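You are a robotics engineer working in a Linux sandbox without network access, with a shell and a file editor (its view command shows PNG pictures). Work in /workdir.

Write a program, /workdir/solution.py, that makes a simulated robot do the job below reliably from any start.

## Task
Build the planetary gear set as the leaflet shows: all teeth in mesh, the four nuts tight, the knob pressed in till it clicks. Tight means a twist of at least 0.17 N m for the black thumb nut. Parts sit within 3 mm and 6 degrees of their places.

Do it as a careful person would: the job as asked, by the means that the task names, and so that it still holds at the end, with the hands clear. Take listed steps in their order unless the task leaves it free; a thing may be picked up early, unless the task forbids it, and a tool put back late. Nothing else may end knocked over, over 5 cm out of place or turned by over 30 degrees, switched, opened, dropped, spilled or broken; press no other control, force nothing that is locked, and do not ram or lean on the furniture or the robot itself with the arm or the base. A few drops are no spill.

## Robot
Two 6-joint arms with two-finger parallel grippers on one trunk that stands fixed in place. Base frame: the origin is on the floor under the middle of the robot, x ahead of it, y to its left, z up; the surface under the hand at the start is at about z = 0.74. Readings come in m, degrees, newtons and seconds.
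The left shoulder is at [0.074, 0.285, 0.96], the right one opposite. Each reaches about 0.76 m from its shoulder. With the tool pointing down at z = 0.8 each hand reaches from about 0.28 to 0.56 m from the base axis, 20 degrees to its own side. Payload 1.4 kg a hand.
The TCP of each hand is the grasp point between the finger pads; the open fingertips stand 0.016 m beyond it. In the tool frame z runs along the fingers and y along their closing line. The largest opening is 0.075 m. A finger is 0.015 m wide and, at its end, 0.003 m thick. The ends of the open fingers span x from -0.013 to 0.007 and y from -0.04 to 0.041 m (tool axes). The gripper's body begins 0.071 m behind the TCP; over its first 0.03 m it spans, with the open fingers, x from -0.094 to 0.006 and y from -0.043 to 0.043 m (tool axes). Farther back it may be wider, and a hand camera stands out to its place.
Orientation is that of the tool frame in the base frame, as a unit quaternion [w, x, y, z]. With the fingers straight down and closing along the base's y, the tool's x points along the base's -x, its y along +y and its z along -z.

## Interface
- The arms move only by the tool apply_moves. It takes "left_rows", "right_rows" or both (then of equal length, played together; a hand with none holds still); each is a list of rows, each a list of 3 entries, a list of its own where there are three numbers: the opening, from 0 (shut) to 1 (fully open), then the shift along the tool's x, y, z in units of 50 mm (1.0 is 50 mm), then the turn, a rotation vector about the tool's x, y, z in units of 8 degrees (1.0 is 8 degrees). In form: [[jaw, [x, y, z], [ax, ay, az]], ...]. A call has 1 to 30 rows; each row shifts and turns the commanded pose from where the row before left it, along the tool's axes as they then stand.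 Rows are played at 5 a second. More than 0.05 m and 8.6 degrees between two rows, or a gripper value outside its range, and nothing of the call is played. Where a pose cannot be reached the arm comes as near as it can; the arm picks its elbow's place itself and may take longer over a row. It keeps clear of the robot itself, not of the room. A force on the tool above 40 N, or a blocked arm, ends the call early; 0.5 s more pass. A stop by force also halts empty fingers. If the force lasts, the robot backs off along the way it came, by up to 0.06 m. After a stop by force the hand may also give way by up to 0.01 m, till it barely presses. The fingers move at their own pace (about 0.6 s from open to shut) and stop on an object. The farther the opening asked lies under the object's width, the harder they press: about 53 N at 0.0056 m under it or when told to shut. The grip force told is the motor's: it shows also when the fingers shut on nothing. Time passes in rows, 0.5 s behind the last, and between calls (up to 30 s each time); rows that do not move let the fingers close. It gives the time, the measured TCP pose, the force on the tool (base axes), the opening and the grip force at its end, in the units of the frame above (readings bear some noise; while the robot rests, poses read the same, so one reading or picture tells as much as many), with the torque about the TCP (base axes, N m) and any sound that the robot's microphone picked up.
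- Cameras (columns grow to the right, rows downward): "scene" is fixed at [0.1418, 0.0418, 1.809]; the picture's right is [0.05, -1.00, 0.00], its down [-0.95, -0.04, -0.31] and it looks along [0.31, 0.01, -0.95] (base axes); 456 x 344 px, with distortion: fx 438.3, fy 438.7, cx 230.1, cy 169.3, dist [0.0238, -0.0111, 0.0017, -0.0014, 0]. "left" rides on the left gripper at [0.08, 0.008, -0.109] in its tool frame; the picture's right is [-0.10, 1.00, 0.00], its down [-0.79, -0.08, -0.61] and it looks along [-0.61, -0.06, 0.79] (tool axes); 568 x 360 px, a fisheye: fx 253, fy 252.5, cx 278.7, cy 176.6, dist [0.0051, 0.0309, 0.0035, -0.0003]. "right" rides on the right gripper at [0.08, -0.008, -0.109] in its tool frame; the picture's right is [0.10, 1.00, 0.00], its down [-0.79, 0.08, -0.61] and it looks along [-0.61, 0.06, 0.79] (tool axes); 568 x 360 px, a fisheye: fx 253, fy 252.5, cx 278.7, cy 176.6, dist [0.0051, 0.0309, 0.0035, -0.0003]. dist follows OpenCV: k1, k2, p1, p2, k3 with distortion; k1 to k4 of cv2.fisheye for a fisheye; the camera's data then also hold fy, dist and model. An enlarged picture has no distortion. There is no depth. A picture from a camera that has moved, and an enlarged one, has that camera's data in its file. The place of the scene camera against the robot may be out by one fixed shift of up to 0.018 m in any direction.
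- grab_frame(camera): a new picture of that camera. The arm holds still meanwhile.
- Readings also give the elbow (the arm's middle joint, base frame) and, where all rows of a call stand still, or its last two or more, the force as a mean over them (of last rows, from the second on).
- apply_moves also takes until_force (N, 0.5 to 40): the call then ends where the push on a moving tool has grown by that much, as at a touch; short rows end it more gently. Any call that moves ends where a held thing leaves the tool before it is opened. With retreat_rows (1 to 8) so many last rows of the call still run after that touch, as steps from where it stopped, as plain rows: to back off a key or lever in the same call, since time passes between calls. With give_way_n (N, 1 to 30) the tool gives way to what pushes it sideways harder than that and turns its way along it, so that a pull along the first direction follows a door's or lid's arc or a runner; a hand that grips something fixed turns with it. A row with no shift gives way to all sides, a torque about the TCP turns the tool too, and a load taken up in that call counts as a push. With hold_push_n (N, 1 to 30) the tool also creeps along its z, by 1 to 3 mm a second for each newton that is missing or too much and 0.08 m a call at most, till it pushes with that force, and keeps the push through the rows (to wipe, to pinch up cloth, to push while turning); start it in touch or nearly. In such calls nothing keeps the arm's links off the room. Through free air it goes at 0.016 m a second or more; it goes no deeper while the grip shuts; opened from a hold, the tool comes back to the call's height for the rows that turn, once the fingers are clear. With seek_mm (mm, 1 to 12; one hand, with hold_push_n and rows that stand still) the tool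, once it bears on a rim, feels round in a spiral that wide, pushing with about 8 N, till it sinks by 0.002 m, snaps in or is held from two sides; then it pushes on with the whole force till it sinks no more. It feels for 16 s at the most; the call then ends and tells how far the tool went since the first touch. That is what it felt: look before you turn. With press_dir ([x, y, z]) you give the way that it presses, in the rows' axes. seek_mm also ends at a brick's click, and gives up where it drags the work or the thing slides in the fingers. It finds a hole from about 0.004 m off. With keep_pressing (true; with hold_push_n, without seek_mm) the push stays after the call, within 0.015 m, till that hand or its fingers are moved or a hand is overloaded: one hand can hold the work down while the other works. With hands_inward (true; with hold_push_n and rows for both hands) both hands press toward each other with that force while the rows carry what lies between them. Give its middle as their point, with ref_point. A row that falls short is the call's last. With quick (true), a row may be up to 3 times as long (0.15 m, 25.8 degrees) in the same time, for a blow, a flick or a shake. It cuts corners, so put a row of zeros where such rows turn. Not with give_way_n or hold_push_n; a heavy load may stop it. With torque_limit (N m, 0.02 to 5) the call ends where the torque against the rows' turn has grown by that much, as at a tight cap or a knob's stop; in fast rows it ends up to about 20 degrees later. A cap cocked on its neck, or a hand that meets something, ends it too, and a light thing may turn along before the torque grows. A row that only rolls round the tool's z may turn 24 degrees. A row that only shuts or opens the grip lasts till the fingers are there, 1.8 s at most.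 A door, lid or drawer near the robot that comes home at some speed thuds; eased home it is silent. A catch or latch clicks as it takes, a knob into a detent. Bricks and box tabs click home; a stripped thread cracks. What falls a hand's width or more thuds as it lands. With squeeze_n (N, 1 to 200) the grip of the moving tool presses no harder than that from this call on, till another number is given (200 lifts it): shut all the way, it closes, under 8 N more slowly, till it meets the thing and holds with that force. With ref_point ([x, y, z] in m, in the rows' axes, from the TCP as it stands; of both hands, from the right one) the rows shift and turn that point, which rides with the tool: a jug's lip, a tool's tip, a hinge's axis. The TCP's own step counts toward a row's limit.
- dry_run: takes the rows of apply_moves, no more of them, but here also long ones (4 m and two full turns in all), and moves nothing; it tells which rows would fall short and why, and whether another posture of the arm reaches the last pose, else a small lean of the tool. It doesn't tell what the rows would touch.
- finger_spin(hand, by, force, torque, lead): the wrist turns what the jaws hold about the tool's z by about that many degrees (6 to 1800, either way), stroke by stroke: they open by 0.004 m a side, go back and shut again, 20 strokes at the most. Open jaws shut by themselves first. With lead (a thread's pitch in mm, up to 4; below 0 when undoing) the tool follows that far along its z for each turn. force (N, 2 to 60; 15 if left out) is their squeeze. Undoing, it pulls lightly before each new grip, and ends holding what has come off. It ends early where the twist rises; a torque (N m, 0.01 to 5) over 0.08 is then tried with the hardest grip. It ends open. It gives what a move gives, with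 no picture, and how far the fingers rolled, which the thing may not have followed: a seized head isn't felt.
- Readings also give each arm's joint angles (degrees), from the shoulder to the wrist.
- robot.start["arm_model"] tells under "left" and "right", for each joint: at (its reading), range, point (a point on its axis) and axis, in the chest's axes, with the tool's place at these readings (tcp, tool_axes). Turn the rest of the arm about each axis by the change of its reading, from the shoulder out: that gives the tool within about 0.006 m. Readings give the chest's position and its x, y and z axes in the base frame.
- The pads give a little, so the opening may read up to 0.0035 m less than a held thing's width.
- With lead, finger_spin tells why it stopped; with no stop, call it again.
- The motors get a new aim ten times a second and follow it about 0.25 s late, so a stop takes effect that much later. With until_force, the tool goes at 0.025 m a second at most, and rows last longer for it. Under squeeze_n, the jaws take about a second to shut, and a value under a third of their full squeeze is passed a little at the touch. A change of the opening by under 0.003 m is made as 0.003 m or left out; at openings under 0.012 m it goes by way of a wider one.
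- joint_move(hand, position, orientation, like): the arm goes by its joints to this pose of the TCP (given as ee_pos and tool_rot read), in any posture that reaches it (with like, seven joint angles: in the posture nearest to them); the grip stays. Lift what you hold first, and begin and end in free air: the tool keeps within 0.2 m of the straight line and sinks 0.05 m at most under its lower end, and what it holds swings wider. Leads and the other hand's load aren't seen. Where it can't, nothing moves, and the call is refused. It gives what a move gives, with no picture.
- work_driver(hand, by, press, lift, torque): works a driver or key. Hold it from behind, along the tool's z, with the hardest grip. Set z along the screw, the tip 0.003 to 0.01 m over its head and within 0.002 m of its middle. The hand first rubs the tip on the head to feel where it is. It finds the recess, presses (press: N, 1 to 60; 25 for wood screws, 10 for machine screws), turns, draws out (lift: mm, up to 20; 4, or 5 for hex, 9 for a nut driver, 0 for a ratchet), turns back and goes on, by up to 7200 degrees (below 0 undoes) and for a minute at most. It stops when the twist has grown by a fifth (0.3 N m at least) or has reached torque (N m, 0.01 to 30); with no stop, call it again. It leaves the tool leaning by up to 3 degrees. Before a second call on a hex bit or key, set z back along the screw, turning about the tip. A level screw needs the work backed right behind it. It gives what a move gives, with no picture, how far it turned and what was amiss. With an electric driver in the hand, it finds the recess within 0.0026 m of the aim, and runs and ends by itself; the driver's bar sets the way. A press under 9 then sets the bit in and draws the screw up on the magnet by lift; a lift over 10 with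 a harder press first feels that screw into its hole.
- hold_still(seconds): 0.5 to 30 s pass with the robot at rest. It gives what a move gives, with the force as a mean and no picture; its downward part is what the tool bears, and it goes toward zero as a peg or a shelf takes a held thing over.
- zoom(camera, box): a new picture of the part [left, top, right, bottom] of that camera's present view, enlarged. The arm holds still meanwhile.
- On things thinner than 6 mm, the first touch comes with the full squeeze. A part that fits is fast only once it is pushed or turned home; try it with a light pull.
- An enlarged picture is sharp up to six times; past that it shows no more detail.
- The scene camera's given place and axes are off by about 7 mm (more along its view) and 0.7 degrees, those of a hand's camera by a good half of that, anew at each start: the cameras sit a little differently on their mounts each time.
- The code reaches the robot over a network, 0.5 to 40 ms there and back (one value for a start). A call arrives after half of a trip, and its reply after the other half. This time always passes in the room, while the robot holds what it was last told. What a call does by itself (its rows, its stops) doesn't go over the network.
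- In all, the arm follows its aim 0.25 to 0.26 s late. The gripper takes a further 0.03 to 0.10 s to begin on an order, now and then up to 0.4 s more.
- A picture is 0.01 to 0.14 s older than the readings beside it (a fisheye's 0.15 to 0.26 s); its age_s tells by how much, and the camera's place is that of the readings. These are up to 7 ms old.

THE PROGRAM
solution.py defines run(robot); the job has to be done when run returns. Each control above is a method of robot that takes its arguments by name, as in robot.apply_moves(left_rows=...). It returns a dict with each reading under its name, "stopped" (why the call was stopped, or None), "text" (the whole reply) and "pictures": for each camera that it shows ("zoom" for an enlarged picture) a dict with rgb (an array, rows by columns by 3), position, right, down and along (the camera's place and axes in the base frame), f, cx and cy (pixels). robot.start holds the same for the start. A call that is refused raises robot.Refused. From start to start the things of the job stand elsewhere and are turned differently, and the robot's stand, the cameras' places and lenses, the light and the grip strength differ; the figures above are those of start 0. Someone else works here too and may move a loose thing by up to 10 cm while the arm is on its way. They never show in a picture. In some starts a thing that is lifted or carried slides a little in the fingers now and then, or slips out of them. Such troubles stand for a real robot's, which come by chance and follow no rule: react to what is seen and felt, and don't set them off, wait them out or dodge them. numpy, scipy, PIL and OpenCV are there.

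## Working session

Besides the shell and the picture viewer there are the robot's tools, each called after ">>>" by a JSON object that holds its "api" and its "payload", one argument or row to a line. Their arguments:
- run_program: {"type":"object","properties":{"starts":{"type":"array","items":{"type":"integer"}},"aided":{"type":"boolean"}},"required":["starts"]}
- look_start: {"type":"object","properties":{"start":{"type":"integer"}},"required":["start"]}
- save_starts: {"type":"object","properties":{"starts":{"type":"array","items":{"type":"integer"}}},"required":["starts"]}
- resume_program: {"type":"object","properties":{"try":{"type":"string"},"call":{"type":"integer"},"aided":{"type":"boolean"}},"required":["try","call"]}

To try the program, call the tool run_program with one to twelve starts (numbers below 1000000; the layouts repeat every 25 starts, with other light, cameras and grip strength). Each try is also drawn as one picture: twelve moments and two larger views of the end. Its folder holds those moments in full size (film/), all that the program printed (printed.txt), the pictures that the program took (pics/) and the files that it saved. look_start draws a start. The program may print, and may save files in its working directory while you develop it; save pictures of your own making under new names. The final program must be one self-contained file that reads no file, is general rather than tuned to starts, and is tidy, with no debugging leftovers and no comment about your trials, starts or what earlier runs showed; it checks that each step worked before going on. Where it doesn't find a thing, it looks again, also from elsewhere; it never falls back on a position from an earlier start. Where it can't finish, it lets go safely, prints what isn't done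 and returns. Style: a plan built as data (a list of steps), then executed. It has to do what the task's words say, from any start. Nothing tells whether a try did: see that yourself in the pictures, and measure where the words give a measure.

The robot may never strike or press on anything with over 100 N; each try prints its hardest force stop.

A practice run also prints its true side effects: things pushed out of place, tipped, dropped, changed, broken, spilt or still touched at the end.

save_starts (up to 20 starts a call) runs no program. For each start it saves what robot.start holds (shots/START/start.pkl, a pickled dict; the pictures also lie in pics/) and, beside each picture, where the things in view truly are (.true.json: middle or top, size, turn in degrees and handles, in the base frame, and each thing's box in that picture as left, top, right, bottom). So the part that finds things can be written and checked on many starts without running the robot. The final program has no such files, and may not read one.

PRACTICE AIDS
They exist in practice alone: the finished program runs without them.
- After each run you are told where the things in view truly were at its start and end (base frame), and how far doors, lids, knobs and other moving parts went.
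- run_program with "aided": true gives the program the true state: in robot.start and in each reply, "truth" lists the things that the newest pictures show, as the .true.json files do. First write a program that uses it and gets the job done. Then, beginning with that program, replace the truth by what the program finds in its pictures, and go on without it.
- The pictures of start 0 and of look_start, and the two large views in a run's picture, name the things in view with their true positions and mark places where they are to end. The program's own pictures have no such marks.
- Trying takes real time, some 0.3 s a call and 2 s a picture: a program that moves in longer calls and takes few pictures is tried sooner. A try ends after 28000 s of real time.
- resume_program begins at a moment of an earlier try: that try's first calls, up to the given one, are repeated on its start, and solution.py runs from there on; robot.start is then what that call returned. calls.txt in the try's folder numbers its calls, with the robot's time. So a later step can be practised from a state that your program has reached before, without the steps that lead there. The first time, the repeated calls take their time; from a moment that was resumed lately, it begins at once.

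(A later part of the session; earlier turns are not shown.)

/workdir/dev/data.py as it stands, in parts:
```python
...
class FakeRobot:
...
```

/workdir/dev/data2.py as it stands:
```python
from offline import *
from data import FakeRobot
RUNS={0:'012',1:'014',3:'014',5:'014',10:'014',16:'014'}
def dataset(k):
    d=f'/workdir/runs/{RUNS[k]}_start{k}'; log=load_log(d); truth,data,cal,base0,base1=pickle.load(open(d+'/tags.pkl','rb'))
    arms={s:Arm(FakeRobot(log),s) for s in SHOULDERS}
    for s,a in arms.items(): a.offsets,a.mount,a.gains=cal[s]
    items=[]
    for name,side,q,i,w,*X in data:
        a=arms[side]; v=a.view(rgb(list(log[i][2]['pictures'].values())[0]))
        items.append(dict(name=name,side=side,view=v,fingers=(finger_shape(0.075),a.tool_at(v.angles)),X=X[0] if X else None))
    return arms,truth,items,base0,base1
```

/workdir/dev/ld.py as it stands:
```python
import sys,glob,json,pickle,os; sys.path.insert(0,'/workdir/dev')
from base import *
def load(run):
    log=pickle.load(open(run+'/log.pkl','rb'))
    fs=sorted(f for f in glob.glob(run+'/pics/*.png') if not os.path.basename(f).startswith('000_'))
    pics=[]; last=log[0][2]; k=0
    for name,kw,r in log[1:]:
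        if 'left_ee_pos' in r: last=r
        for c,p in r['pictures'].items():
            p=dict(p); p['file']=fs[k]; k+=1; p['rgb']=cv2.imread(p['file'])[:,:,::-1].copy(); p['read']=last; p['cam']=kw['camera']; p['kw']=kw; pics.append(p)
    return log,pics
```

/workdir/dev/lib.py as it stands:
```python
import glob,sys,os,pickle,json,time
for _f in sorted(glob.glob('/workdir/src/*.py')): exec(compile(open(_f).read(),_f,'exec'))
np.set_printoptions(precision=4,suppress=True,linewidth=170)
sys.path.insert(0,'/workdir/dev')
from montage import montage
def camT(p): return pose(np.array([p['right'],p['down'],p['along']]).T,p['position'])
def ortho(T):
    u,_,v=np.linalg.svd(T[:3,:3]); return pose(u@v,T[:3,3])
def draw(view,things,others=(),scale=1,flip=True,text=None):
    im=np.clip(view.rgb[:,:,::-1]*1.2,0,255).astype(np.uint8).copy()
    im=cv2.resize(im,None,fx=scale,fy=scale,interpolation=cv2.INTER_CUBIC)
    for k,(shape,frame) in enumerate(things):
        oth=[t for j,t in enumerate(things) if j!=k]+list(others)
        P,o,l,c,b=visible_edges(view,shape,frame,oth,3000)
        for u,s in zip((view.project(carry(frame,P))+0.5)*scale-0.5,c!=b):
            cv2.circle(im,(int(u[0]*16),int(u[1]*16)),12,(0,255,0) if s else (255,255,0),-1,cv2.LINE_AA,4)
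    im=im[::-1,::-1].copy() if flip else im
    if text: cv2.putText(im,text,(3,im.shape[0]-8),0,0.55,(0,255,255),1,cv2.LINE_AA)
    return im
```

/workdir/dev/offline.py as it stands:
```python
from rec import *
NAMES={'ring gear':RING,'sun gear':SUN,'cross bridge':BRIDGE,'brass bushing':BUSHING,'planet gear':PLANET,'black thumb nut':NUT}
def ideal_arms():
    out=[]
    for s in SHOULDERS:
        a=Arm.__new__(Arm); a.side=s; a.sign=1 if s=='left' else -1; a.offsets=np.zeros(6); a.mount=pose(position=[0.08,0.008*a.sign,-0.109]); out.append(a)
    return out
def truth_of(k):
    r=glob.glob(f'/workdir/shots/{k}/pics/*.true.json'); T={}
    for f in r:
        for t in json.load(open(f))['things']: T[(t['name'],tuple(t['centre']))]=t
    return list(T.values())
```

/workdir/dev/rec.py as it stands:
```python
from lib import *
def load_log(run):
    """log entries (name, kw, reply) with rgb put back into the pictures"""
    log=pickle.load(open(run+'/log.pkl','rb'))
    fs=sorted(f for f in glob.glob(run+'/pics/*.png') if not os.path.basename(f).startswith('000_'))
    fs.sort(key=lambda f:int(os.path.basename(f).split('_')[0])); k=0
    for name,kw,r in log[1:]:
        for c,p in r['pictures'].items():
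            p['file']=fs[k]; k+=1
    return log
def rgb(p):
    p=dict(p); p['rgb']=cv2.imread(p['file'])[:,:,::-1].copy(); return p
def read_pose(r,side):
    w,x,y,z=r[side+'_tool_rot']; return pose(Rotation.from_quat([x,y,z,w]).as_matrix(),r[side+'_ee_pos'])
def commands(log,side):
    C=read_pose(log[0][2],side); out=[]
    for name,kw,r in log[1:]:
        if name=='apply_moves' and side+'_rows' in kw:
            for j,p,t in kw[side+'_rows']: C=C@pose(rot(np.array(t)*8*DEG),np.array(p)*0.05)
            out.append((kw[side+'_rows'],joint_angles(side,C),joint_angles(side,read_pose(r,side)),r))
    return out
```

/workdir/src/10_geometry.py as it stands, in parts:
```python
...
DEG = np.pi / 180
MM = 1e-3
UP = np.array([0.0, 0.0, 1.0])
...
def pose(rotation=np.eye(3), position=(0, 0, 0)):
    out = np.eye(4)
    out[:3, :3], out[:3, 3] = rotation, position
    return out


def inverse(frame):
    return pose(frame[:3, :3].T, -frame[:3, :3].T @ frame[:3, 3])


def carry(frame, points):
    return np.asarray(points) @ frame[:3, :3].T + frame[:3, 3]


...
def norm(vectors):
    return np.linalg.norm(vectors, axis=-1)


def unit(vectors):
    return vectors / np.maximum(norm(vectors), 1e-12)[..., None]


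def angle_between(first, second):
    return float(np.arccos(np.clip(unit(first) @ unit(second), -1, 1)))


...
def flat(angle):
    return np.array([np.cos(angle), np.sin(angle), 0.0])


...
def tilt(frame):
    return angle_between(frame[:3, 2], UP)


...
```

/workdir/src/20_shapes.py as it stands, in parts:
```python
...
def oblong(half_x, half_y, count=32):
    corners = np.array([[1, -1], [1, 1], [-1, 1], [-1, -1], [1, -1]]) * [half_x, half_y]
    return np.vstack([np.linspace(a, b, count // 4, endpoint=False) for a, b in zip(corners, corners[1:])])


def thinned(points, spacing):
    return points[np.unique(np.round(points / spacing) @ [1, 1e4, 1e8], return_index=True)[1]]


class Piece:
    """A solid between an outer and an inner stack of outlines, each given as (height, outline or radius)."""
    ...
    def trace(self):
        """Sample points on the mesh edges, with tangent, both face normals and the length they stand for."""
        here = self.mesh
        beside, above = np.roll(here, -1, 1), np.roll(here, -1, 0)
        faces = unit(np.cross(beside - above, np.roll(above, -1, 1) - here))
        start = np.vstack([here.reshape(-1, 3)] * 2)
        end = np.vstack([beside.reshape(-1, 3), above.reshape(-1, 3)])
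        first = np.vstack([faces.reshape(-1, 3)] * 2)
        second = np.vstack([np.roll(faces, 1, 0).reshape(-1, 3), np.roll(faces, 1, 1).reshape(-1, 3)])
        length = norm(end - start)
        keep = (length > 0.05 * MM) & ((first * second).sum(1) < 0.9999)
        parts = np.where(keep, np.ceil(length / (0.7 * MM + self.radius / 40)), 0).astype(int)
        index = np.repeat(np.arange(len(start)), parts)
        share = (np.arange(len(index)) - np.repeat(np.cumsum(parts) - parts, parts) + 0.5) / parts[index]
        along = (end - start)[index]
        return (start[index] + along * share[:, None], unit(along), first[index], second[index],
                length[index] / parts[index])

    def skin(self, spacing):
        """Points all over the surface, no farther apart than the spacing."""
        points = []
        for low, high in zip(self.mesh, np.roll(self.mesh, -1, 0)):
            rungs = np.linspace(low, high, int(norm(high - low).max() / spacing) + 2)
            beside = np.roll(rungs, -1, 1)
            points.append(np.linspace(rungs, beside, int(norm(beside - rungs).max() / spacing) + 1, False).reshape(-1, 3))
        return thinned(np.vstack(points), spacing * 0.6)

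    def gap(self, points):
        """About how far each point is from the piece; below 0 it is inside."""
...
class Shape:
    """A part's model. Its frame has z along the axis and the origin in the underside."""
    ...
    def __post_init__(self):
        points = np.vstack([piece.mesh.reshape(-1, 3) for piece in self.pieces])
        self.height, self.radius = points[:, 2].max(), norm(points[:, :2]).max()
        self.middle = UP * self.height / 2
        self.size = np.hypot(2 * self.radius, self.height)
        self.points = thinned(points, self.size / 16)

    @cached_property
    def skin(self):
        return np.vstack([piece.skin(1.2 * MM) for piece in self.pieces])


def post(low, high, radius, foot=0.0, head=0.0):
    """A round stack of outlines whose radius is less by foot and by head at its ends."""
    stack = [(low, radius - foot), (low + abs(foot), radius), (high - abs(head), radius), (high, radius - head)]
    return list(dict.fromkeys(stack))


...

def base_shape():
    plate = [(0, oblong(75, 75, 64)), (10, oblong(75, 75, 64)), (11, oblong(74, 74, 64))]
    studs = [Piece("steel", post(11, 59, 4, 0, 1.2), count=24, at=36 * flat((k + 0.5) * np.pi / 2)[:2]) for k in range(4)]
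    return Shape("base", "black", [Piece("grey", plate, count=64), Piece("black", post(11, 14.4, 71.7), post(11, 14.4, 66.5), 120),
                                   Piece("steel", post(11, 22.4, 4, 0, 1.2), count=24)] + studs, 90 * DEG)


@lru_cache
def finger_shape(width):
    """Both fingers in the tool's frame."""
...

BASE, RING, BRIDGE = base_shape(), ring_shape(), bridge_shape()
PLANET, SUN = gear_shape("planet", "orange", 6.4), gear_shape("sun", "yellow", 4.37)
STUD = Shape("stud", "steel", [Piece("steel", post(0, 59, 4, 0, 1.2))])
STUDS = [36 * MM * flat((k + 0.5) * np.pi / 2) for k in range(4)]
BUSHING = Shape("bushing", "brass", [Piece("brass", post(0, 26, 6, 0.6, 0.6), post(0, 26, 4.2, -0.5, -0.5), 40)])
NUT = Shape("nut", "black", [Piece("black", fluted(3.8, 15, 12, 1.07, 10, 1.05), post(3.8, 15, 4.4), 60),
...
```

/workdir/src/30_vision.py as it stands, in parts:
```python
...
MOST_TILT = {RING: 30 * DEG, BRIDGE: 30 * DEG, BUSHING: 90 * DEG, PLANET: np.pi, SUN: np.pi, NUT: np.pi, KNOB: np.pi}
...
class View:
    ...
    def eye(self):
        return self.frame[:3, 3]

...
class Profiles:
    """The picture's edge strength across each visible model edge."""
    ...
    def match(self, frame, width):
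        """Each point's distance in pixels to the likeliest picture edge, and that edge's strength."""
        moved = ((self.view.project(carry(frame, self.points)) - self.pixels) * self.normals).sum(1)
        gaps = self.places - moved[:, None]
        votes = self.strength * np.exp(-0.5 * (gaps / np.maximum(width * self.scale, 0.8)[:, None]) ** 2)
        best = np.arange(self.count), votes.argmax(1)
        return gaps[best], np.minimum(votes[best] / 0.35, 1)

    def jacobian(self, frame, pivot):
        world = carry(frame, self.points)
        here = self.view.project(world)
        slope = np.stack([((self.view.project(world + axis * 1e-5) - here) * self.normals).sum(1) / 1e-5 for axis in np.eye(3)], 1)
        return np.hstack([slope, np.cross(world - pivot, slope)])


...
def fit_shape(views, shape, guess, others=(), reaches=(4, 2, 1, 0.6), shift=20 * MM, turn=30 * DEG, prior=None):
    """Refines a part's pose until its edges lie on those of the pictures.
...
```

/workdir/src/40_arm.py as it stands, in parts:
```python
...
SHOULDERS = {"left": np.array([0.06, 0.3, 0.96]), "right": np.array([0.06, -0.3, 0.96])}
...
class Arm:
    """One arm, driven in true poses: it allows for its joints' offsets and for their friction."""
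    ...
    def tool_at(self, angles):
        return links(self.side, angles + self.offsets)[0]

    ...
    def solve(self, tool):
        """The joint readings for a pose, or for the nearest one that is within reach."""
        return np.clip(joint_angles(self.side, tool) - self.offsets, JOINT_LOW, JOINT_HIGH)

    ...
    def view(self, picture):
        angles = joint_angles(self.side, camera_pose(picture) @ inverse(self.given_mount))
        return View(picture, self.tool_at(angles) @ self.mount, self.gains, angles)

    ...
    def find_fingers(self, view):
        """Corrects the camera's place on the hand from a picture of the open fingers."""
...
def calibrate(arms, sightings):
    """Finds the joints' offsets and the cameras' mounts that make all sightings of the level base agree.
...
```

```bash
cd /workdir && export OMP_NUM_THREADS=1 OPENBLAS_NUM_THREADS=1 && python - <<'E'
import json,glob
for k in (0,1,2,7):
    T={}
    for f in glob.glob(f'/workdir/shots/{k}/pics/*.true.json'):
        for t in json.load(open(f))['things']: T.setdefault(t['name'],t)
    for t in T.values(): print(k,{a:b for a,b in t.items() if a not in('box',)})
    if k==0: print(json.load(open(f)).keys())
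E
cat dev/opt_shapes.py; cat dev/data.py
```

```text
0 {'name': 'gear base', 'centre': [0.513, -0.01, 0.769], 'size': [0.15, 0.15, 0.059], 'yaw': -9.0, 'tilt': 0, 'foot_top_z': [0.74, 0.799]}
0 {'name': 'ring gear', 'centre': [0.421, 0.398, 0.754], 'size': [0.132, 0.132, 0.016], 'yaw': -142.0, 'tilt': 0, 'foot_top_z': [0.746, 0.762]}
0 {'name': 'sun gear', 'centre': [0.508, 0.169, 0.758], 'size': [0.041, 0.041, 0.024], 'yaw': 133.0, 'tilt': 0, 'foot_top_z': [0.746, 0.77]}
0 {'name': 'cross bridge', 'centre': [0.527, 0.249, 0.751], 'size': [0.073, 0.073, 0.01], 'yaw': 91.0, 'tilt': 0, 'foot_top_z': [0.746, 0.756]}
0 {'name': 'brass bushing', 'centre': [0.497, -0.128, 0.759], 'size': [0.012, 0.012, 0.026], 'yaw': 106.0, 'tilt': 0, 'foot_top_z': [0.746, 0.772]}
0 {'name': 'planet gear', 'centre': [0.555, -0.162, 0.758], 'size': [0.041, 0.041, 0.024], 'yaw': -90.0, 'tilt': 0, 'foot_top_z': [0.746, 0.77]}
0 {'name': 'black thumb nut', 'centre': [0.459, -0.157, 0.753], 'size': [0.024, 0.024, 0.015], 'yaw': 65.0, 'tilt': 0, 'foot_top_z': [0.746, 0.761]}
dict_keys(['time_s', 'things'])
1 {'name': 'gear base', 'centre': [0.525, 0.148, 0.769], 'size': [0.15, 0.15, 0.059], 'yaw': 57.0, 'tilt': 0, 'foot_top_z': [0.74, 0.799]}
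1 {'name': 'ring gear', 'centre': [0.503, 0.563, 0.754], 'size': [0.132, 0.132, 0.016], 'yaw': 79.0, 'tilt': 0, 'foot_top_z': [0.746, 0.762]}
1 {'name': 'sun gear', 'centre': [0.456, 0.337, 0.758], 'size': [0.041, 0.041, 0.024], 'yaw': 1.0, 'tilt': 0, 'foot_top_z': [0.746, 0.77]}
1 {'name': 'cross bridge', 'centre': [0.507, 0.42, 0.751], 'size': [0.073, 0.073, 0.01], 'yaw': -9.0, 'tilt': 0, 'foot_top_z': [0.746, 0.756]}
1 {'name': 'brass bushing', 'centre': [0.475, -0.085, 0.759], 'size': [0.012, 0.012, 0.026], 'yaw': -56.0, 'tilt': 0, 'foot_top_z': [0.746, 0.772]}
1 {'name': 'planet gear', 'centre': [0.596, -0.013, 0.757], 'size': [0.041, 0.041, 0.024], 'yaw': -91.0, 'tilt': 15, 'foot_top_z': [0.74, 0.774]}
1 {'name': 'black thumb nut', 'centre': [0.597, -0.23, 0.75], 'size': [0.024, 0.024, 0.015], 'yaw': 156.0, 'tilt': 40, 'foot_top_z': [0.735, 0.766]}
2 {'name': 'gear base', 'centre': [0.484, 0.109, 0.769], 'size': [0.15, 0.15, 0.059], 'yaw': -88.0, 'tilt': 0, 'foot_top_z': [0.74, 0.799]}
2 {'name': 'ring gear', 'centre': [0.481, 0.494, 0.754], 'size': [0.132, 0.132, 0.016], 'yaw': -33.0, 'tilt': 0, 'foot_top_z': [0.746, 0.762]}
2 {'name': 'sun gear', 'centre': [0.439, 0.279, 0.758], 'size': [0.041, 0.041, 0.024], 'yaw': 105.0, 'tilt': 0, 'foot_top_z': [0.746, 0.77]}
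2 {'name': 'cross bridge', 'centre': [0.575, 0.303, 0.751], 'size': [0.073, 0.073, 0.01], 'yaw': -154.0, 'tilt': 0, 'foot_top_z': [0.746, 0.756]}
2 {'name': 'brass bushing', 'centre': [0.431, -0.111, 0.759], 'size': [0.012, 0.012, 0.026], 'yaw': 156.0, 'tilt': 0, 'foot_top_z': [0.746, 0.772]}
2 {'name': 'planet gear', 'centre': [0.532, -0.021, 0.758], 'size': [0.041, 0.041, 0.024], 'yaw': -1.0, 'tilt': 0, 'foot_top_z': [0.746, 0.77]}
2 {'name': 'black thumb nut', 'centre': [0.565, -0.07, 0.753], 'size': [0.024, 0.024, 0.015], 'yaw': -143.0, 'tilt': 0, 'foot_top_z': [0.746, 0.761]}
7 {'name': 'gear base', 'centre': [0.543, 0.102, 0.769], 'size': [0.15, 0.15, 0.059], 'yaw': -84.0, 'tilt': 0, 'foot_top_z': [0.74, 0.799]}
7 {'name': 'ring gear', 'centre': [0.501, 0.522, 0.753], 'size': [0.132, 0.132, 0.016], 'yaw': 114.0, 'tilt': 5, 'foot_top_z': [0.738, 0.768]}
7 {'name': 'sun gear', 'centre': [0.404, 0.23, 0.758], 'size': [0.041, 0.041, 0.024], 'yaw': 123.0, 'tilt': 0, 'foot_top_z': [0.746, 0.77]}
7 {'name': 'cross bridge', 'centre': [0.558, 0.304, 0.751], 'size': [0.073, 0.073, 0.01], 'yaw': -86.0, 'tilt': 0, 'foot_top_z': [0.746, 0.756]}
7 {'name': 'brass bushing', 'centre': [0.516, -0.091, 0.759], 'size': [0.012, 0.012, 0.026], 'yaw': 35.0, 'tilt': 0, 'foot_top_z': [0.746, 0.772]}
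7 {'name': 'planet gear', 'centre': [0.563, -0.039, 0.758], 'size': [0.041, 0.041, 0.024], 'yaw': -179.0, 'tilt': 0, 'foot_top_z': [0.746, 0.77]}
7 {'name': 'black thumb nut', 'centre': [0.443, -0.1, 0.753], 'size': [0.024, 0.024, 0.015], 'yaw': -31.0, 'tilt': 0, 'foot_top_z': [0.746, 0.761]}
from lib import *
import ld
from t_shapes import *
def coarse(v,shape,c,R):
    F=pose(R,c-R@shape.middle)
    for k in range(2):
        u=v.project(carry(F,shape.points)); cc=(u.min(0)+u.max(0))/2
        F=shifted(F,v.on_level(blobc(v,shape),0.755)-v.on_level(cc,0.755))
    return F
def optimise(key,items,names,rounds=(0.3,0.15,0.15,0.07,0.07)):
    def ev(refit=True):
        shapes={n:make(n) for n in set(i[0] for i in items)}; tot=0; fr=[]
        for n,v,F in items:
            f=fit_shape([v],shapes[n],F,reaches=(0.8,)) 
            e=Profiles(v,shapes[n],f.frame,(),0.8*MM); g,w=e.match(f.frame,0.3*MM)
            tot+=(e.weights*w*np.exp(-0.5*(g/np.maximum(e.scale*0.15*MM,0.6))**2)).sum()/e.weights.sum(); fr.append(f.frame)
        return tot/len(items),fr
    for st in rounds:
        for it in items: it[2]=fit_shape([it[1]],make(it[0]),it[2],reaches=(2,1,0.6)).frame
        best,fr=ev()
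        for n in names:
            for sg in (1,-1):
                moved=False
                while True:
                    old=PAR[key][n]; PAR[key][n]=old+sg*st
                    s,f=ev() if PAR[key][n]>0.05 else (0,0)
                    if s>best+2e-4:
                        best=s; moved=True
                        for it,F in zip(items,f): it[2]=F
                    else: PAR[key][n]=old; break
                if moved: break
    print(key,round(best,3),{k:round(v,2) for k,v in PAR[key].items()},flush=True)
if __name__=='__main__':
  out={}
  for key in sys.argv[1:]:
    items=[]
    for name in (['planet','sun'] if key=='gear' else [key]):
        shape=make(name)
        for i in sets[name][0]:
            v=View(pics[i],ortho(camT(pics[i])))
            c=v.on_level(blobc(v,shape),0.746+min(shape.height/2,0.013))
            if name=='knob': Rs=[rz(a*DEG)@ry(-78*DEG)@rz(b*DEG) for a in range(-60,21,20) for b in (0,13)]
            else: Rs=[rz(a*shape.period/4) for a in range(4 if shape.period else 1)] if name!='bridge' else [rz(a*DEG) for a in range(0,90,10)]
            f=max((fit_shape([v],shape,coarse(v,shape,c,R),reaches=(8,5,3,2,1,0.6) if shape.size>0.045 else (4,3,2,1,0.6),turn=5*DEG) for R in Rs),key=lambda f:f.score)
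            items.append([name,v,f.frame])
    fixed=dict(ring=['r','c'],bushing=['r'],nut=['r'],knob=['r'],bridge=['d'],gear=[])[key]
    optimise(key,items,[n for n in PAR[key] if n not in fixed])
    print([(n,F[:3,3].round(4).tolist(),round(tilt(F)/DEG,1)) for n,v,F in items])
    pickle.dump((PAR[key],[draw(v,[(make(n),F)]) for n,v,F in items]),open(f'/workdir/tmp/opt_{key}.pkl','wb'))
from rec import *
class FakeRobot:
    def __init__(s,log): s.log=log; s.start=log[0][2]
    def grab_frame(s,camera):
        return dict(pictures={camera:rgb([r for n,kw,r in s.log if n=='grab_frame' and kw['camera']==camera][0]['pictures'][camera])})
def dataset(k,run='010'):
    d=f'/workdir/runs/{run}_start{k}'; log=load_log(d); truth,tags=pickle.load(open(d+'/tags.pkl','rb'))
    arms={s:Arm(FakeRobot(log),s) for s in SHOULDERS}
    items=[dict(name=t[1],side=t[2],X=np.array(t[3]) if len(t)>3 else None,pic=list(log[t[0]][2]['pictures'].values())[0]) for t in tags if log[t[0]][2]['pictures']]
    return arms,truth,items
STARTS=[0,1,5,10,13,16,18]
```

```bash
cd /workdir && export OMP_NUM_THREADS=1 OPENBLAS_NUM_THREADS=1 && cat > dev/dims.py <<'E'
"""linear fit of shape dimensions: fields = {name: f(points_mm)->displacement per mm}"""
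from data2 import *
def radial(P,c=(0,0)): return np.c_[unit(P[:,:2]-c),np.zeros(len(P))]
def near(a,b,t=0.25): return (np.abs(a-b)<t)[:,None]
def solve_dims(items,shape,fields,reach=1.2,prior=None):
    n=len(fields); H=np.zeros((n,n)); g=np.zeros(n); sols=[]
    for v,F,oth in items:
        e=Profiles(v,shape,F,oth,reach*MM); gaps,votes=e.match(F,0.5*reach*MM); J=e.jacobian(F,carry(F,shape.middle))
        D=np.stack([((f(e.points/MM)*MM@F[:3,:3].T)*J[:,:3]).sum(1) for f in fields.values()],1)
        A=np.c_[J,D]; w0=votes**2*np.minimum(e.weights,1.5)/np.maximum(e.scale*0.15*MM,0.5)**2; w=w0
        reg=np.r_[np.zeros(6) if prior is None else prior,np.ones(n)/0.5**2]
        for it in range(4):
            x=np.linalg.solve(A.T@(A*w[:,None])+np.diag(reg),A.T@(w*gaps)); r=(gaps-A@x)/np.maximum(e.scale*0.15*MM,0.5); w=w0/(1+r**2)
        N=A.T@(A*w[:,None])+np.diag(np.r_[reg[:6],np.zeros(n)]); b=A.T@(w*gaps); K=N[6:,:6]@np.linalg.inv(N[:6,:6])
        H+=N[6:,6:]-K@N[:6,6:]; g+=b[6:]-K@b[:6]; sols.append(x[6:])
    x=np.linalg.solve(H+np.eye(n)*4,g); sd=np.sqrt(np.diag(np.linalg.inv(H+np.eye(n)*4)))
    print(shape.name,len(items),{k:f"{a:+.2f}({5*s:.2f})" for k,a,s in zip(fields,x,sd)})
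def base_items():
    out=[]
    for k in (1,3,5,10,16):
        arms,truth,items,b0,b1=dataset(k); log=load_log(f'/workdir/runs/{RUNS[k]}_start{k}')
        g=[i for i,e in enumerate(log) if e[1].get('squeeze_n')][0]
        for n,kw,r in [e for e in log[g:] if e[0]=='zoom'][:10]:
            a=arms[kw['camera']]; v=a.view(rgb(r['pictures']['zoom'])); oth=[(finger_shape(0.075),a.tool_at(v.angles))]
            f=fit_shape([v],BASE,b1,oth,(3,2,1,0.6))
            if f.score>0.7: out.append((v,f.frame,oth)); v.blurs={}
    return out
if __name__=='__main__':
    r=lambda P:norm(P[:,:2]); m=lambda P:np.abs(P[:,:2]).max(1); z=lambda P:P[:,2]
    rim=BASE.pieces[1]; ri,ro,zt,zp=rim.inner.max()/MM,rim.radius/MM,rim.high/MM,rim.low/MM
    def studr(P):
        C=np.array([s[:2]/MM for s in STUDS]+[[0,0]]); c=C[norm(P[:,None,:2]-C).argmin(1)]; return radial(P,c)*(r(P)<45)[:,None]
    def side(P): return np.c_[np.sign(P[:,:2])*(np.abs(P[:,:2])>m(P)[:,None]-0.01),np.zeros(len(P))]
    F={'rim_in':lambda P:radial(P)*near(r(P),ri),'rim_out':lambda P:radial(P)*near(r(P),ro),'rim_top':lambda P:UP*near(z(P),zt,0.05)*(r(P)>60)[:,None],
       'plate_top':lambda P:UP*(near(z(P),zp,0.05)|near(z(P),zp-1,0.05)&(r(P)>60)[:,None]),'chamfer':lambda P:side(P)*near(m(P),74,0.05),'stud_r':studr,
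       'pin_top':lambda P:UP*((r(P)<6)&(z(P)>20))[:,None]}
    I=base_items(); solve_dims(I,BASE,F)
    F['stud_top']=lambda P:UP*(z(P)>55)[:,None]; F['stud_R']=lambda P:radial(P)*((r(P)>25)&(r(P)<45))[:,None]; solve_dims(I,BASE,F)
    v,T,oth=I[23]; im=draw(v,[(BASE,T)],oth,3); raw=cv2.resize(np.clip(v.rgb[::-1,::-1,::-1]*1.5,0,255).astype(np.uint8),None,fx=3,fy=3,interpolation=cv2.INTER_CUBIC)
    cv2.imwrite('/workdir/tmp/m.png',np.hstack([im[700:1500,100:900],raw[700:1500,100:900]]))
E
cd dev && python dims.py
```

```text
base 50 {'rim_in': '+0.35(0.03)', 'rim_out': '+0.47(0.03)', 'rim_top': '+0.30(0.15)', 'plate_top': '+0.68(0.15)', 'chamfer': '+0.30(0.04)', 'stud_r': '-0.06(0.03)', 'pin_top': '-0.29(0.38)'}
base 50 {'rim_in': '+0.37(0.03)', 'rim_out': '+0.49(0.03)', 'rim_top': '+0.52(0.22)', 'plate_top': '+0.90(0.22)', 'chamfer': '+0.32(0.04)', 'stud_r': '-0.06(0.03)', 'pin_top': '-0.05(0.43)', 'stud_top': '+0.43(0.30)', 'stud_R': '+0.07(0.04)'}
```

View /workdir/tmp/m.png

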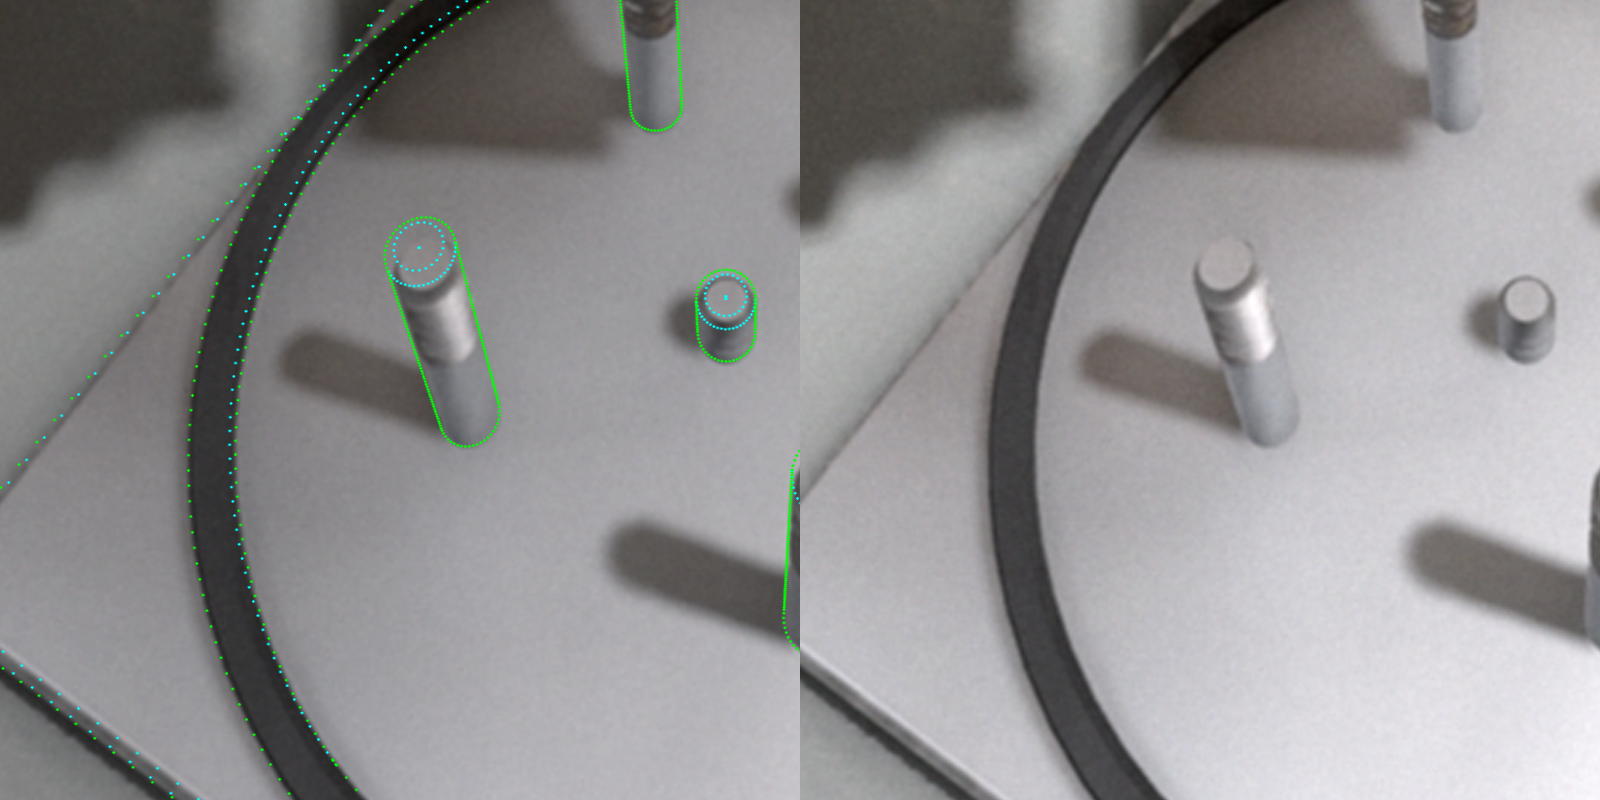

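```bash
cd /workdir/dev && export OMP_NUM_THREADS=1 OPENBLAS_NUM_THREADS=1 && python - <<'E'
from dims import *
I=base_items()
el=[np.arcsin(unit(v.eye-T[:3,3])[2])/DEG for v,T,o in I]; print(np.round(el))
pickle.dump([(v,T,[(0.075,o[0][1])]) for v,T,o in I],open('/workdir/tmp/base_items.pkl','wb'))
ims=[]
for i in np.argsort(el)[[0,3]]:
    v,T,oth=I[i]; ims.append(draw(v,[(BASE,T)],oth,2)[200:1000])
cv2.imwrite('/workdir/tmp/m.png',np.vstack(ims))
E
```

```text
[79. 60. 50. 68. 78. 66. 58. 48. 66. 67. 77. 59. 49. 68. 78. 78. 58. 48. 67. 77. 77. 59. 49. 69. 78. 78. 59. 49. 68. 78. 77. 60. 50. 69. 79. 77. 59. 50. 68. 78. 78. 59.
 50. 68. 78. 68. 59. 49. 68. 67.]
```

View /workdir/tmp/m.png

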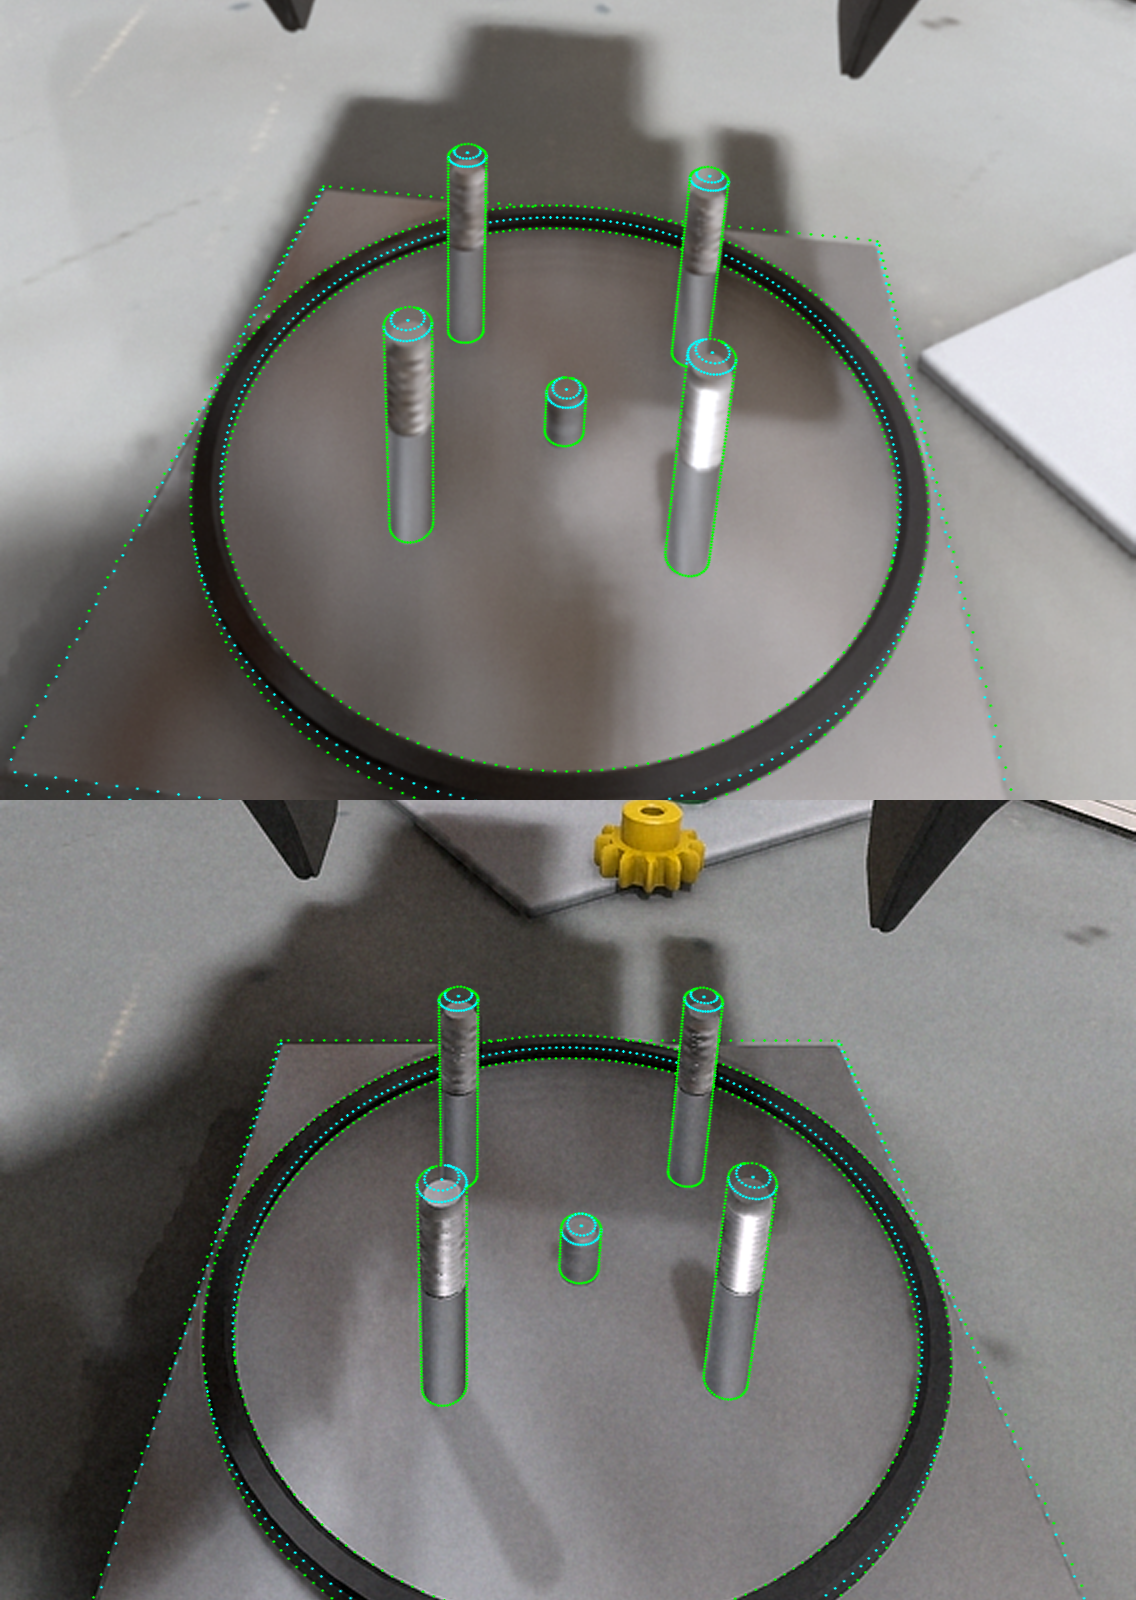

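```bash
cd /workdir/dev && export OMP_NUM_THREADS=1 OPENBLAS_NUM_THREADS=1 && sed -i 's/    print(shape.name,len(items),{k:f"{a:+.2f}({5\*s:.2f})" for k,a,s in zip(fields,x,sd)})/    if show: print(shape.name,len(items),{k:f"{a:+.2f}({5*s:.2f})" for k,a,s in zip(fields,x,sd)})\n    return dict(zip(fields,x))/; s/reach=1.2,prior=None)/reach=1.2,prior=None,show=True)/' dims.py && python - <<'E'
from dims import *
I=pickle.load(open('/workdir/tmp/base_items.pkl','rb')); I=[[v,T,[(finger_shape(0.075),o[0][1])]] for v,T,o in I]
def make(p):
    t=p['plate']; c=p['chamfer']
    plate=[(0,oblong(75,75,64)),(t-c,oblong(75,75,64)),(t,oblong(75-c,75-c,64))]
    studs=[Piece("steel",post(t,59,4,0,p['bevel']),count=24,at=36*flat((k+0.5)*np.pi/2)[:2]) for k in range(4)]
    return Shape("base","black",[Piece("grey",plate,count=64),Piece("black",post(t,p['rim_top'],p['rim_out']),post(t,p['rim_top'],p['rim_in']),120),Piece("steel",post(t,p['pin_top'],4,0,p['bevel']),count=24)]+studs,90*DEG)
r=lambda P:norm(P[:,:2]); m=lambda P:np.abs(P[:,:2]).max(1); z=lambda P:P[:,2]
for t0 in (12,14):
  p=dict(plate=t0,chamfer=0.5,bevel=1.2,rim_top=t0+3,rim_out=72.1,rim_in=66.9,pin_top=t0+11)
  for it in I: it[1]=it[1]@pose(position=UP*(-(t0-(11 if t0==12 else last))*MM))
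  for rnd in range(4):
    S=make(p); sc=[]
    for it in I:
        f=fit_shape([it[0]],S,it[1],it[2],(2,1,0.6)); it[1]=f.frame; sc.append(f.score); it[0].blurs={}
    def studr(P):
        C=np.array([s[:2]/MM for s in STUDS]+[[0,0]]); c=C[norm(P[:,None,:2]-C).argmin(1)]; return radial(P,c)*(r(P)<45)[:,None]
    F={'rim_in':lambda P:radial(P)*near(r(P),p['rim_in']),'rim_out':lambda P:radial(P)*near(r(P),p['rim_out']),'rim_top':lambda P:UP*near(z(P),p['rim_top'],0.05)*(r(P)>60)[:,None],
       'plate':lambda P:UP*(near(z(P),p['plate'],0.05)|near(z(P),p['plate']-p['chamfer'],0.05)&(r(P)>60)[:,None]),
       'pin_top':lambda P:UP*((r(P)<6)&(z(P)>p['pin_top']-1.5))[:,None],'bevel':lambda P:-studr(P)*near(z(P),59,0.02)}
    x=solve_dims(I,S,F,1.5,show=False)
    print(round(np.mean(sc),4),{k:round(float(v),2) for k,v in p.items()})
    for k in x: p[k]+=x[k]*1.3
  last=p['plate']
E
```

```text
0.8503 {'plate': 12.0, 'chamfer': 0.5, 'bevel': 1.2, 'rim_top': 15.0, 'rim_out': 72.1, 'rim_in': 66.9, 'pin_top': 23.0}
0.8643 {'plate': 12.62, 'chamfer': 0.5, 'bevel': 1.01, 'rim_top': 15.42, 'rim_out': 72.53, 'rim_in': 67.08, 'pin_top': 22.64}
0.8647 {'plate': 12.96, 'chamfer': 0.5, 'bevel': 0.99, 'rim_top': 15.75, 'rim_out': 72.63, 'rim_in': 67.19, 'pin_top': 22.87}
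0.8662 {'plate': 13.27, 'chamfer': 0.5, 'bevel': 0.99, 'rim_top': 16.07, 'rim_out': 72.67, 'rim_in': 67.22, 'pin_top': 23.13}
0.8522 {'plate': 14.0, 'chamfer': 0.5, 'bevel': 1.2, 'rim_top': 17.0, 'rim_out': 72.1, 'rim_in': 66.9, 'pin_top': 25.0}
0.8682 {'plate': 14.8, 'chamfer': 0.5, 'bevel': 0.96, 'rim_top': 17.62, 'rim_out': 72.54, 'rim_in': 67.09, 'pin_top': 24.64}
0.868 {'plate': 14.77, 'chamfer': 0.5, 'bevel': 0.98, 'rim_top': 17.6, 'rim_out': 72.61, 'rim_in': 67.19, 'pin_top': 24.67}
0.869 {'plate': 14.69, 'chamfer': 0.5, 'bevel': 0.98, 'rim_top': 17.56, 'rim_out': 72.64, 'rim_in': 67.22, 'pin_top': 24.66}
```

```bash
cd /workdir && export OMP_NUM_THREADS=1 OPENBLAS_NUM_THREADS=1 && python - <<'E'
import re
s=open('src/20_shapes.py').read()
s=s.replace('''        keep = (length > 0.05 * MM) & ((first * second).sum(1) < 0.9999)
''','''        keep = (length > 0.05 * MM) & ((first * second).sum(1) < 0.9999) & (norm((end - self.at)[:, :2]) > 0.1 * MM)
''')
s=s.replace('''    def skin(self, spacing):
''','''    def join(self, others):
        """Drops the edges that lie flush with other pieces or inside them."""
        points, _, first, second, _ = self.edges
        filled = sum(np.any([other.gap(points + 0.3 * MM * way) < 0 for other in others], 0)
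                     for way in (first - second, second - first, first + second))
        self.edges = tuple(column[filled % 2 == 0] for column in self.edges)

    def skin(self, spacing):
''')
s=s.replace('''        self.points = thinned(points, self.size / 16)
''','''        self.points = thinned(points, self.size / 16)
        for piece in self.pieces:
            others = [other for other in self.pieces if other is not piece and other.colour == piece.colour]
            if others and piece.edges:
                piece.join(others)
''')
a=s.index('def base_shape():'); b=s.index('@lru_cache')
s=s[:a]+'''def base_shape():
    plate = [(0, oblong(75, 75, 64)), (PLATE - 0.5, oblong(75, 75, 64)), (PLATE, oblong(74.5, 74.5, 64))]
    rim = Piece("black", post(PLATE, PLATE + 2.9, 72.6), post(PLATE, PLATE + 2.9, 67.2), 120)
    studs = [Piece("steel", post(PLATE, STUD_TOP, 4, 0, 1), count=24, at=spot / MM) for spot in STUDS]
    return Shape("base", "black", [Piece("grey", plate, count=64), rim, Piece("steel", post(PLATE, PLATE + 10, 4, 0, 1), count=24)] + studs,
                 90 * DEG)


'''+s[b:]
s=s.replace('''BASE, RING, BRIDGE = base_shape()''','''PLATE, STUD_TOP = 14, 59
STUDS = [36 * MM * flat((k + 0.5) * np.pi / 2) for k in range(4)]
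BASE, RING, BRIDGE = base_shape()''')
s=s.replace('''post(0, 59, 4, 0, 1.2))])
STUDS = [36 * MM * flat((k + 0.5) * np.pi / 2) for k in range(4)]
''','''post(0, STUD_TOP, 4, 0, 1))])
''')
open('src/20_shapes.py','w').write(s)
E
cat > dev/recal.py <<'E'
from data2 import *
for k in map(int,sys.argv[1:]):
    d=f'/workdir/runs/{RUNS[k]}_start{k}'; log=load_log(d); truth,data,cal,b0,b1=pickle.load(open(d+'/tags.pkl','rb'))
    arms={s:Arm(FakeRobot(log),s) for s in SHOULDERS}
    for s,a in arms.items(): a.offsets,a.mount,a.gains=cal[s]
    g=[i for i,e in enumerate(log) if e[1].get('squeeze_n')][0]; first=min(t[3] for t in data if t[0]!='survey'); S=[]
    zs=[(i,e) for i,e in enumerate(log) if e[0]=='zoom' and i<first]
    for s,a in arms.items():
        e=[e for i,e in zs if e[1]['camera']==s][0]; a.width=0.075; keepm=a.mount; a.mount=a.given_mount; a.find_fingers(a.view(rgb(e[2]['pictures']['zoom']))); a.mount=keepm
    for i,(n,kw,r) in zs[2:]:
        a=arms[kw['camera']]; v=a.view(rgb(r['pictures']['zoom'])); oth=[(finger_shape(0.075),a.tool_at(v.angles))]
        f=fit_shape([v],BASE,b1 if i>g else b0,oth,(5,3,2,1,0.6))
        if f.score>0.7: S.append((a,v.angles,inverse(v.frame)@f.frame,int(i>g)))
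    m=calibrate(list(arms.values()),S); B=[a.tool_at(q)@a.mount@seen for a,q,seen,p in S]
    print(k,len(S),(np.sqrt((m**2).mean(0))/np.repeat([MM,DEG],3)).round(2),*[(a.offsets/DEG).round(1) for a in arms.values()])
    pickle.dump((truth,data,{s:(a.offsets,a.mount,a.gains) for s,a in arms.items()},B[0],B[-1]),open(d+'/tags2.pkl','wb'))
E
cd dev; (python recal.py 0 1 3 & python recal.py 5 10 16; wait); sed -i "s/tags.pkl/tags2.pkl/" data2.py; cat t_rec.py
```

```text
5 17 [0.78 1.14 0.43 0.08 0.14 0.2 ] [-0.  -0.4  0.6 -1.9 -2.1 -1.1] [ 0.9 -0.4  0.4 -2.4  2.2  3.4]
10 17 [0.74 1.22 0.84 0.12 0.15 0.21] [ 1.  -0.   0.4  0.7  1.1 -0.1] [ 0.5 -0.2  0.8 -0.3  1.6  2.1]
16 16 [0.7  1.18 0.88 0.17 0.17 0.21] [ 1.7 -0.5  0.8  0.9 -1.1  2. ] [ 2.3  0.2 -0.2 -2.8  2.   3.5]
0 18 [0.73 0.84 0.5  0.12 0.18 0.29] [-0.9 -0.1  0.5  1.7 -2.9  4.6] [ 0.4 -0.1  0.6  1.5  1.6  3.1]
1 16 [0.7  1.04 0.97 0.13 0.14 0.21] [-0.2 -0.6  0.9 -1.  -0.7 -0.3] [-1.1 -0.4  1.1 -0.1 -1.3  4.6]
3 17 [0.84 1.28 0.64 0.14 0.11 0.22] [-1.2 -0.5  1.  -1.3  0.  -2.5] [-1.1 -0.2  1.   1.9  1.5 -2.2]
from data2 import *
SH={s.name:s for s in MOST_TILT}; out=[]
for k in map(int,sys.argv[2:]):
    arms,truth,items,b0,b1=dataset(k)
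    for n,it in enumerate(items):
        if it['name']=='survey': continue
        sh=SH[it['name']]; v=it['view']; oth=[it['fingers'],(BASE,b1)]; t=time.time()
        up=recognise(v,sh,it['X'],0.743,oth,True); t1=time.time()
        c=[t_ for t_ in truth if NAMES.get(t_['name']) is sh]
        tr=min(c,key=lambda t_:norm((t_['centre']-it['X'])[:2])) if c else None
        al=recognise(v,sh,it['X'],0.743,oth,False) if not up or up[0].score<0.8 or tilt(up[0].frame)>4*DEG else []
        out.append(dict(k=k,n=n,name=sh.name,up=[(f.frame,f.score) for f in up],al=[(f.frame,f.score) for f in al],tr=tr,t=(t1-t,time.time()-t1)))
pickle.dump(out,open(f'/workdir/tmp/rec{sys.argv[1]}.pkl','wb'))
```

```bash
cd /workdir/dev && export OMP_NUM_THREADS=1 OPENBLAS_NUM_THREADS=1 && (python t_rec.py a 0 1 3 & python t_rec.py b 5 10 16; wait) && python t_rec2.py && cat > t_tri.py <<'E'
from data2 import *
SH={s.name:s for s in MOST_TILT}
R=sum((pickle.load(open(f'/workdir/tmp/rec{i}.pkl','rb')) for i in 'ab'),[]); D={k:dataset(k) for k in RUNS}
for name,sh in SH.items():
    rows=[]; G={}
    for r in R:
        if r['name']==name:
            it=D[r['k']][2][r['n']]; F,sc=max(r['up']+r['al'],key=lambda f:f[1])
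            if sc>0.6 and (r['tr'] is None or abs(tilt(F)/DEG-r['tr']['tilt'])<5): G.setdefault((r['k'],tuple(it['X'])),[]).append((it['view'].eye,carry(F,sh.middle),r['tr']))
    for g in G.values():
        if len(g)==2:
            A=sum(np.eye(3)-np.outer(unit(m-e),unit(m-e)) for e,m,t in g); b=sum((np.eye(3)-np.outer(unit(m-e),unit(m-e)))@e for e,m,t in g); X=np.linalg.solve(A,b)
            tr=g[0][2]; c=np.array(tr['centre']) if tr else X; zt=0.746+sh.height/2 if tr and tr['tilt']==0 and tr['foot_top_z'][0]>0.745 else c[2]
            rows.append([*((X-c)[:2]/MM),(X[2]-zt)/MM,100*(np.mean([norm(X-e)/norm(m-e) for e,m,t in g])-1),(np.mean([m[2] for e,m,t in g])-zt)/MM,angle_between(g[0][1]-g[0][0],g[1][1]-g[1][0])/DEG])
    if rows: print(name,len(rows),'tri dx dy dz, scale%, mono dz, angle',np.median(rows,0).round(1),'sd',np.std(rows,0).round(1))
E
python t_tri.py
```

```text
ring 10 score min/med 0.71 0.75 tilt med/max 0.9 1.1 dz 1.6 1.3 t [0.4 1.9] 2.5
bushing 38 score min/med 0.7 0.77 tilt med/max 0.7 3.7 dz 3.1 1.3 t [0.1 0.4] 0.7
planet 35 score min/med 0.71 0.82 tilt med/max 0.5 1.0 dz 0.0 0.9 t [0.3 1.2] 3.9
sun 6 score min/med 0.72 0.73 tilt med/max 0.7 0.8 dz 0.3 0.6 t [0.3 3.1] 3.4
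nut 9 score min/med 0.72 0.76 tilt med/max 0.5 2.9 dz 1.1 1.6 t [0.2 1.1] 1.6
90
ring 6 tri dx dy dz, scale%, mono dz, angle [-3.5  5.8  2.4 -0.5  0.7 18.5] sd [5.8 9.3 3.  2.  1.2 4. ]
bridge 4 tri dx dy dz, scale%, mono dz, angle [-4.7  8.1  0.8 -0.6 -0.3 18.8] sd [6.8 4.3 5.5 2.3 0.9 2.1]
bushing 24 tri dx dy dz, scale%, mono dz, angle [-1.4  0.3 -0.3  1.8  2.9 22.9] sd [7.7 8.9 3.6 2.2 0.9 5.7]
planet 24 tri dx dy dz, scale%, mono dz, angle [-1.8 -0.2 -0.2 -0.2 -0.  24.7] sd [7.7 9.1 2.7 1.6 0.8 5.7]
sun 6 tri dx dy dz, scale%, mono dz, angle [-4.3  3.8  6.  -3.3  0.4 17.3] sd [5.5 7.4 2.9 1.5 0.7 0.6]
nut 9 tri dx dy dz, scale%, mono dz, angle [-3.3  0.1  3.8 -1.9  0.3 18.9] sd [6.3 6.1 2.8 1.9 1.1 2.2]
knob 3 tri dx dy dz, scale%, mono dz, angle [ 0.   0.   0.   6.8 12.5 17.2] sd [0.  0.  0.  1.1 2.6 5.1]
```

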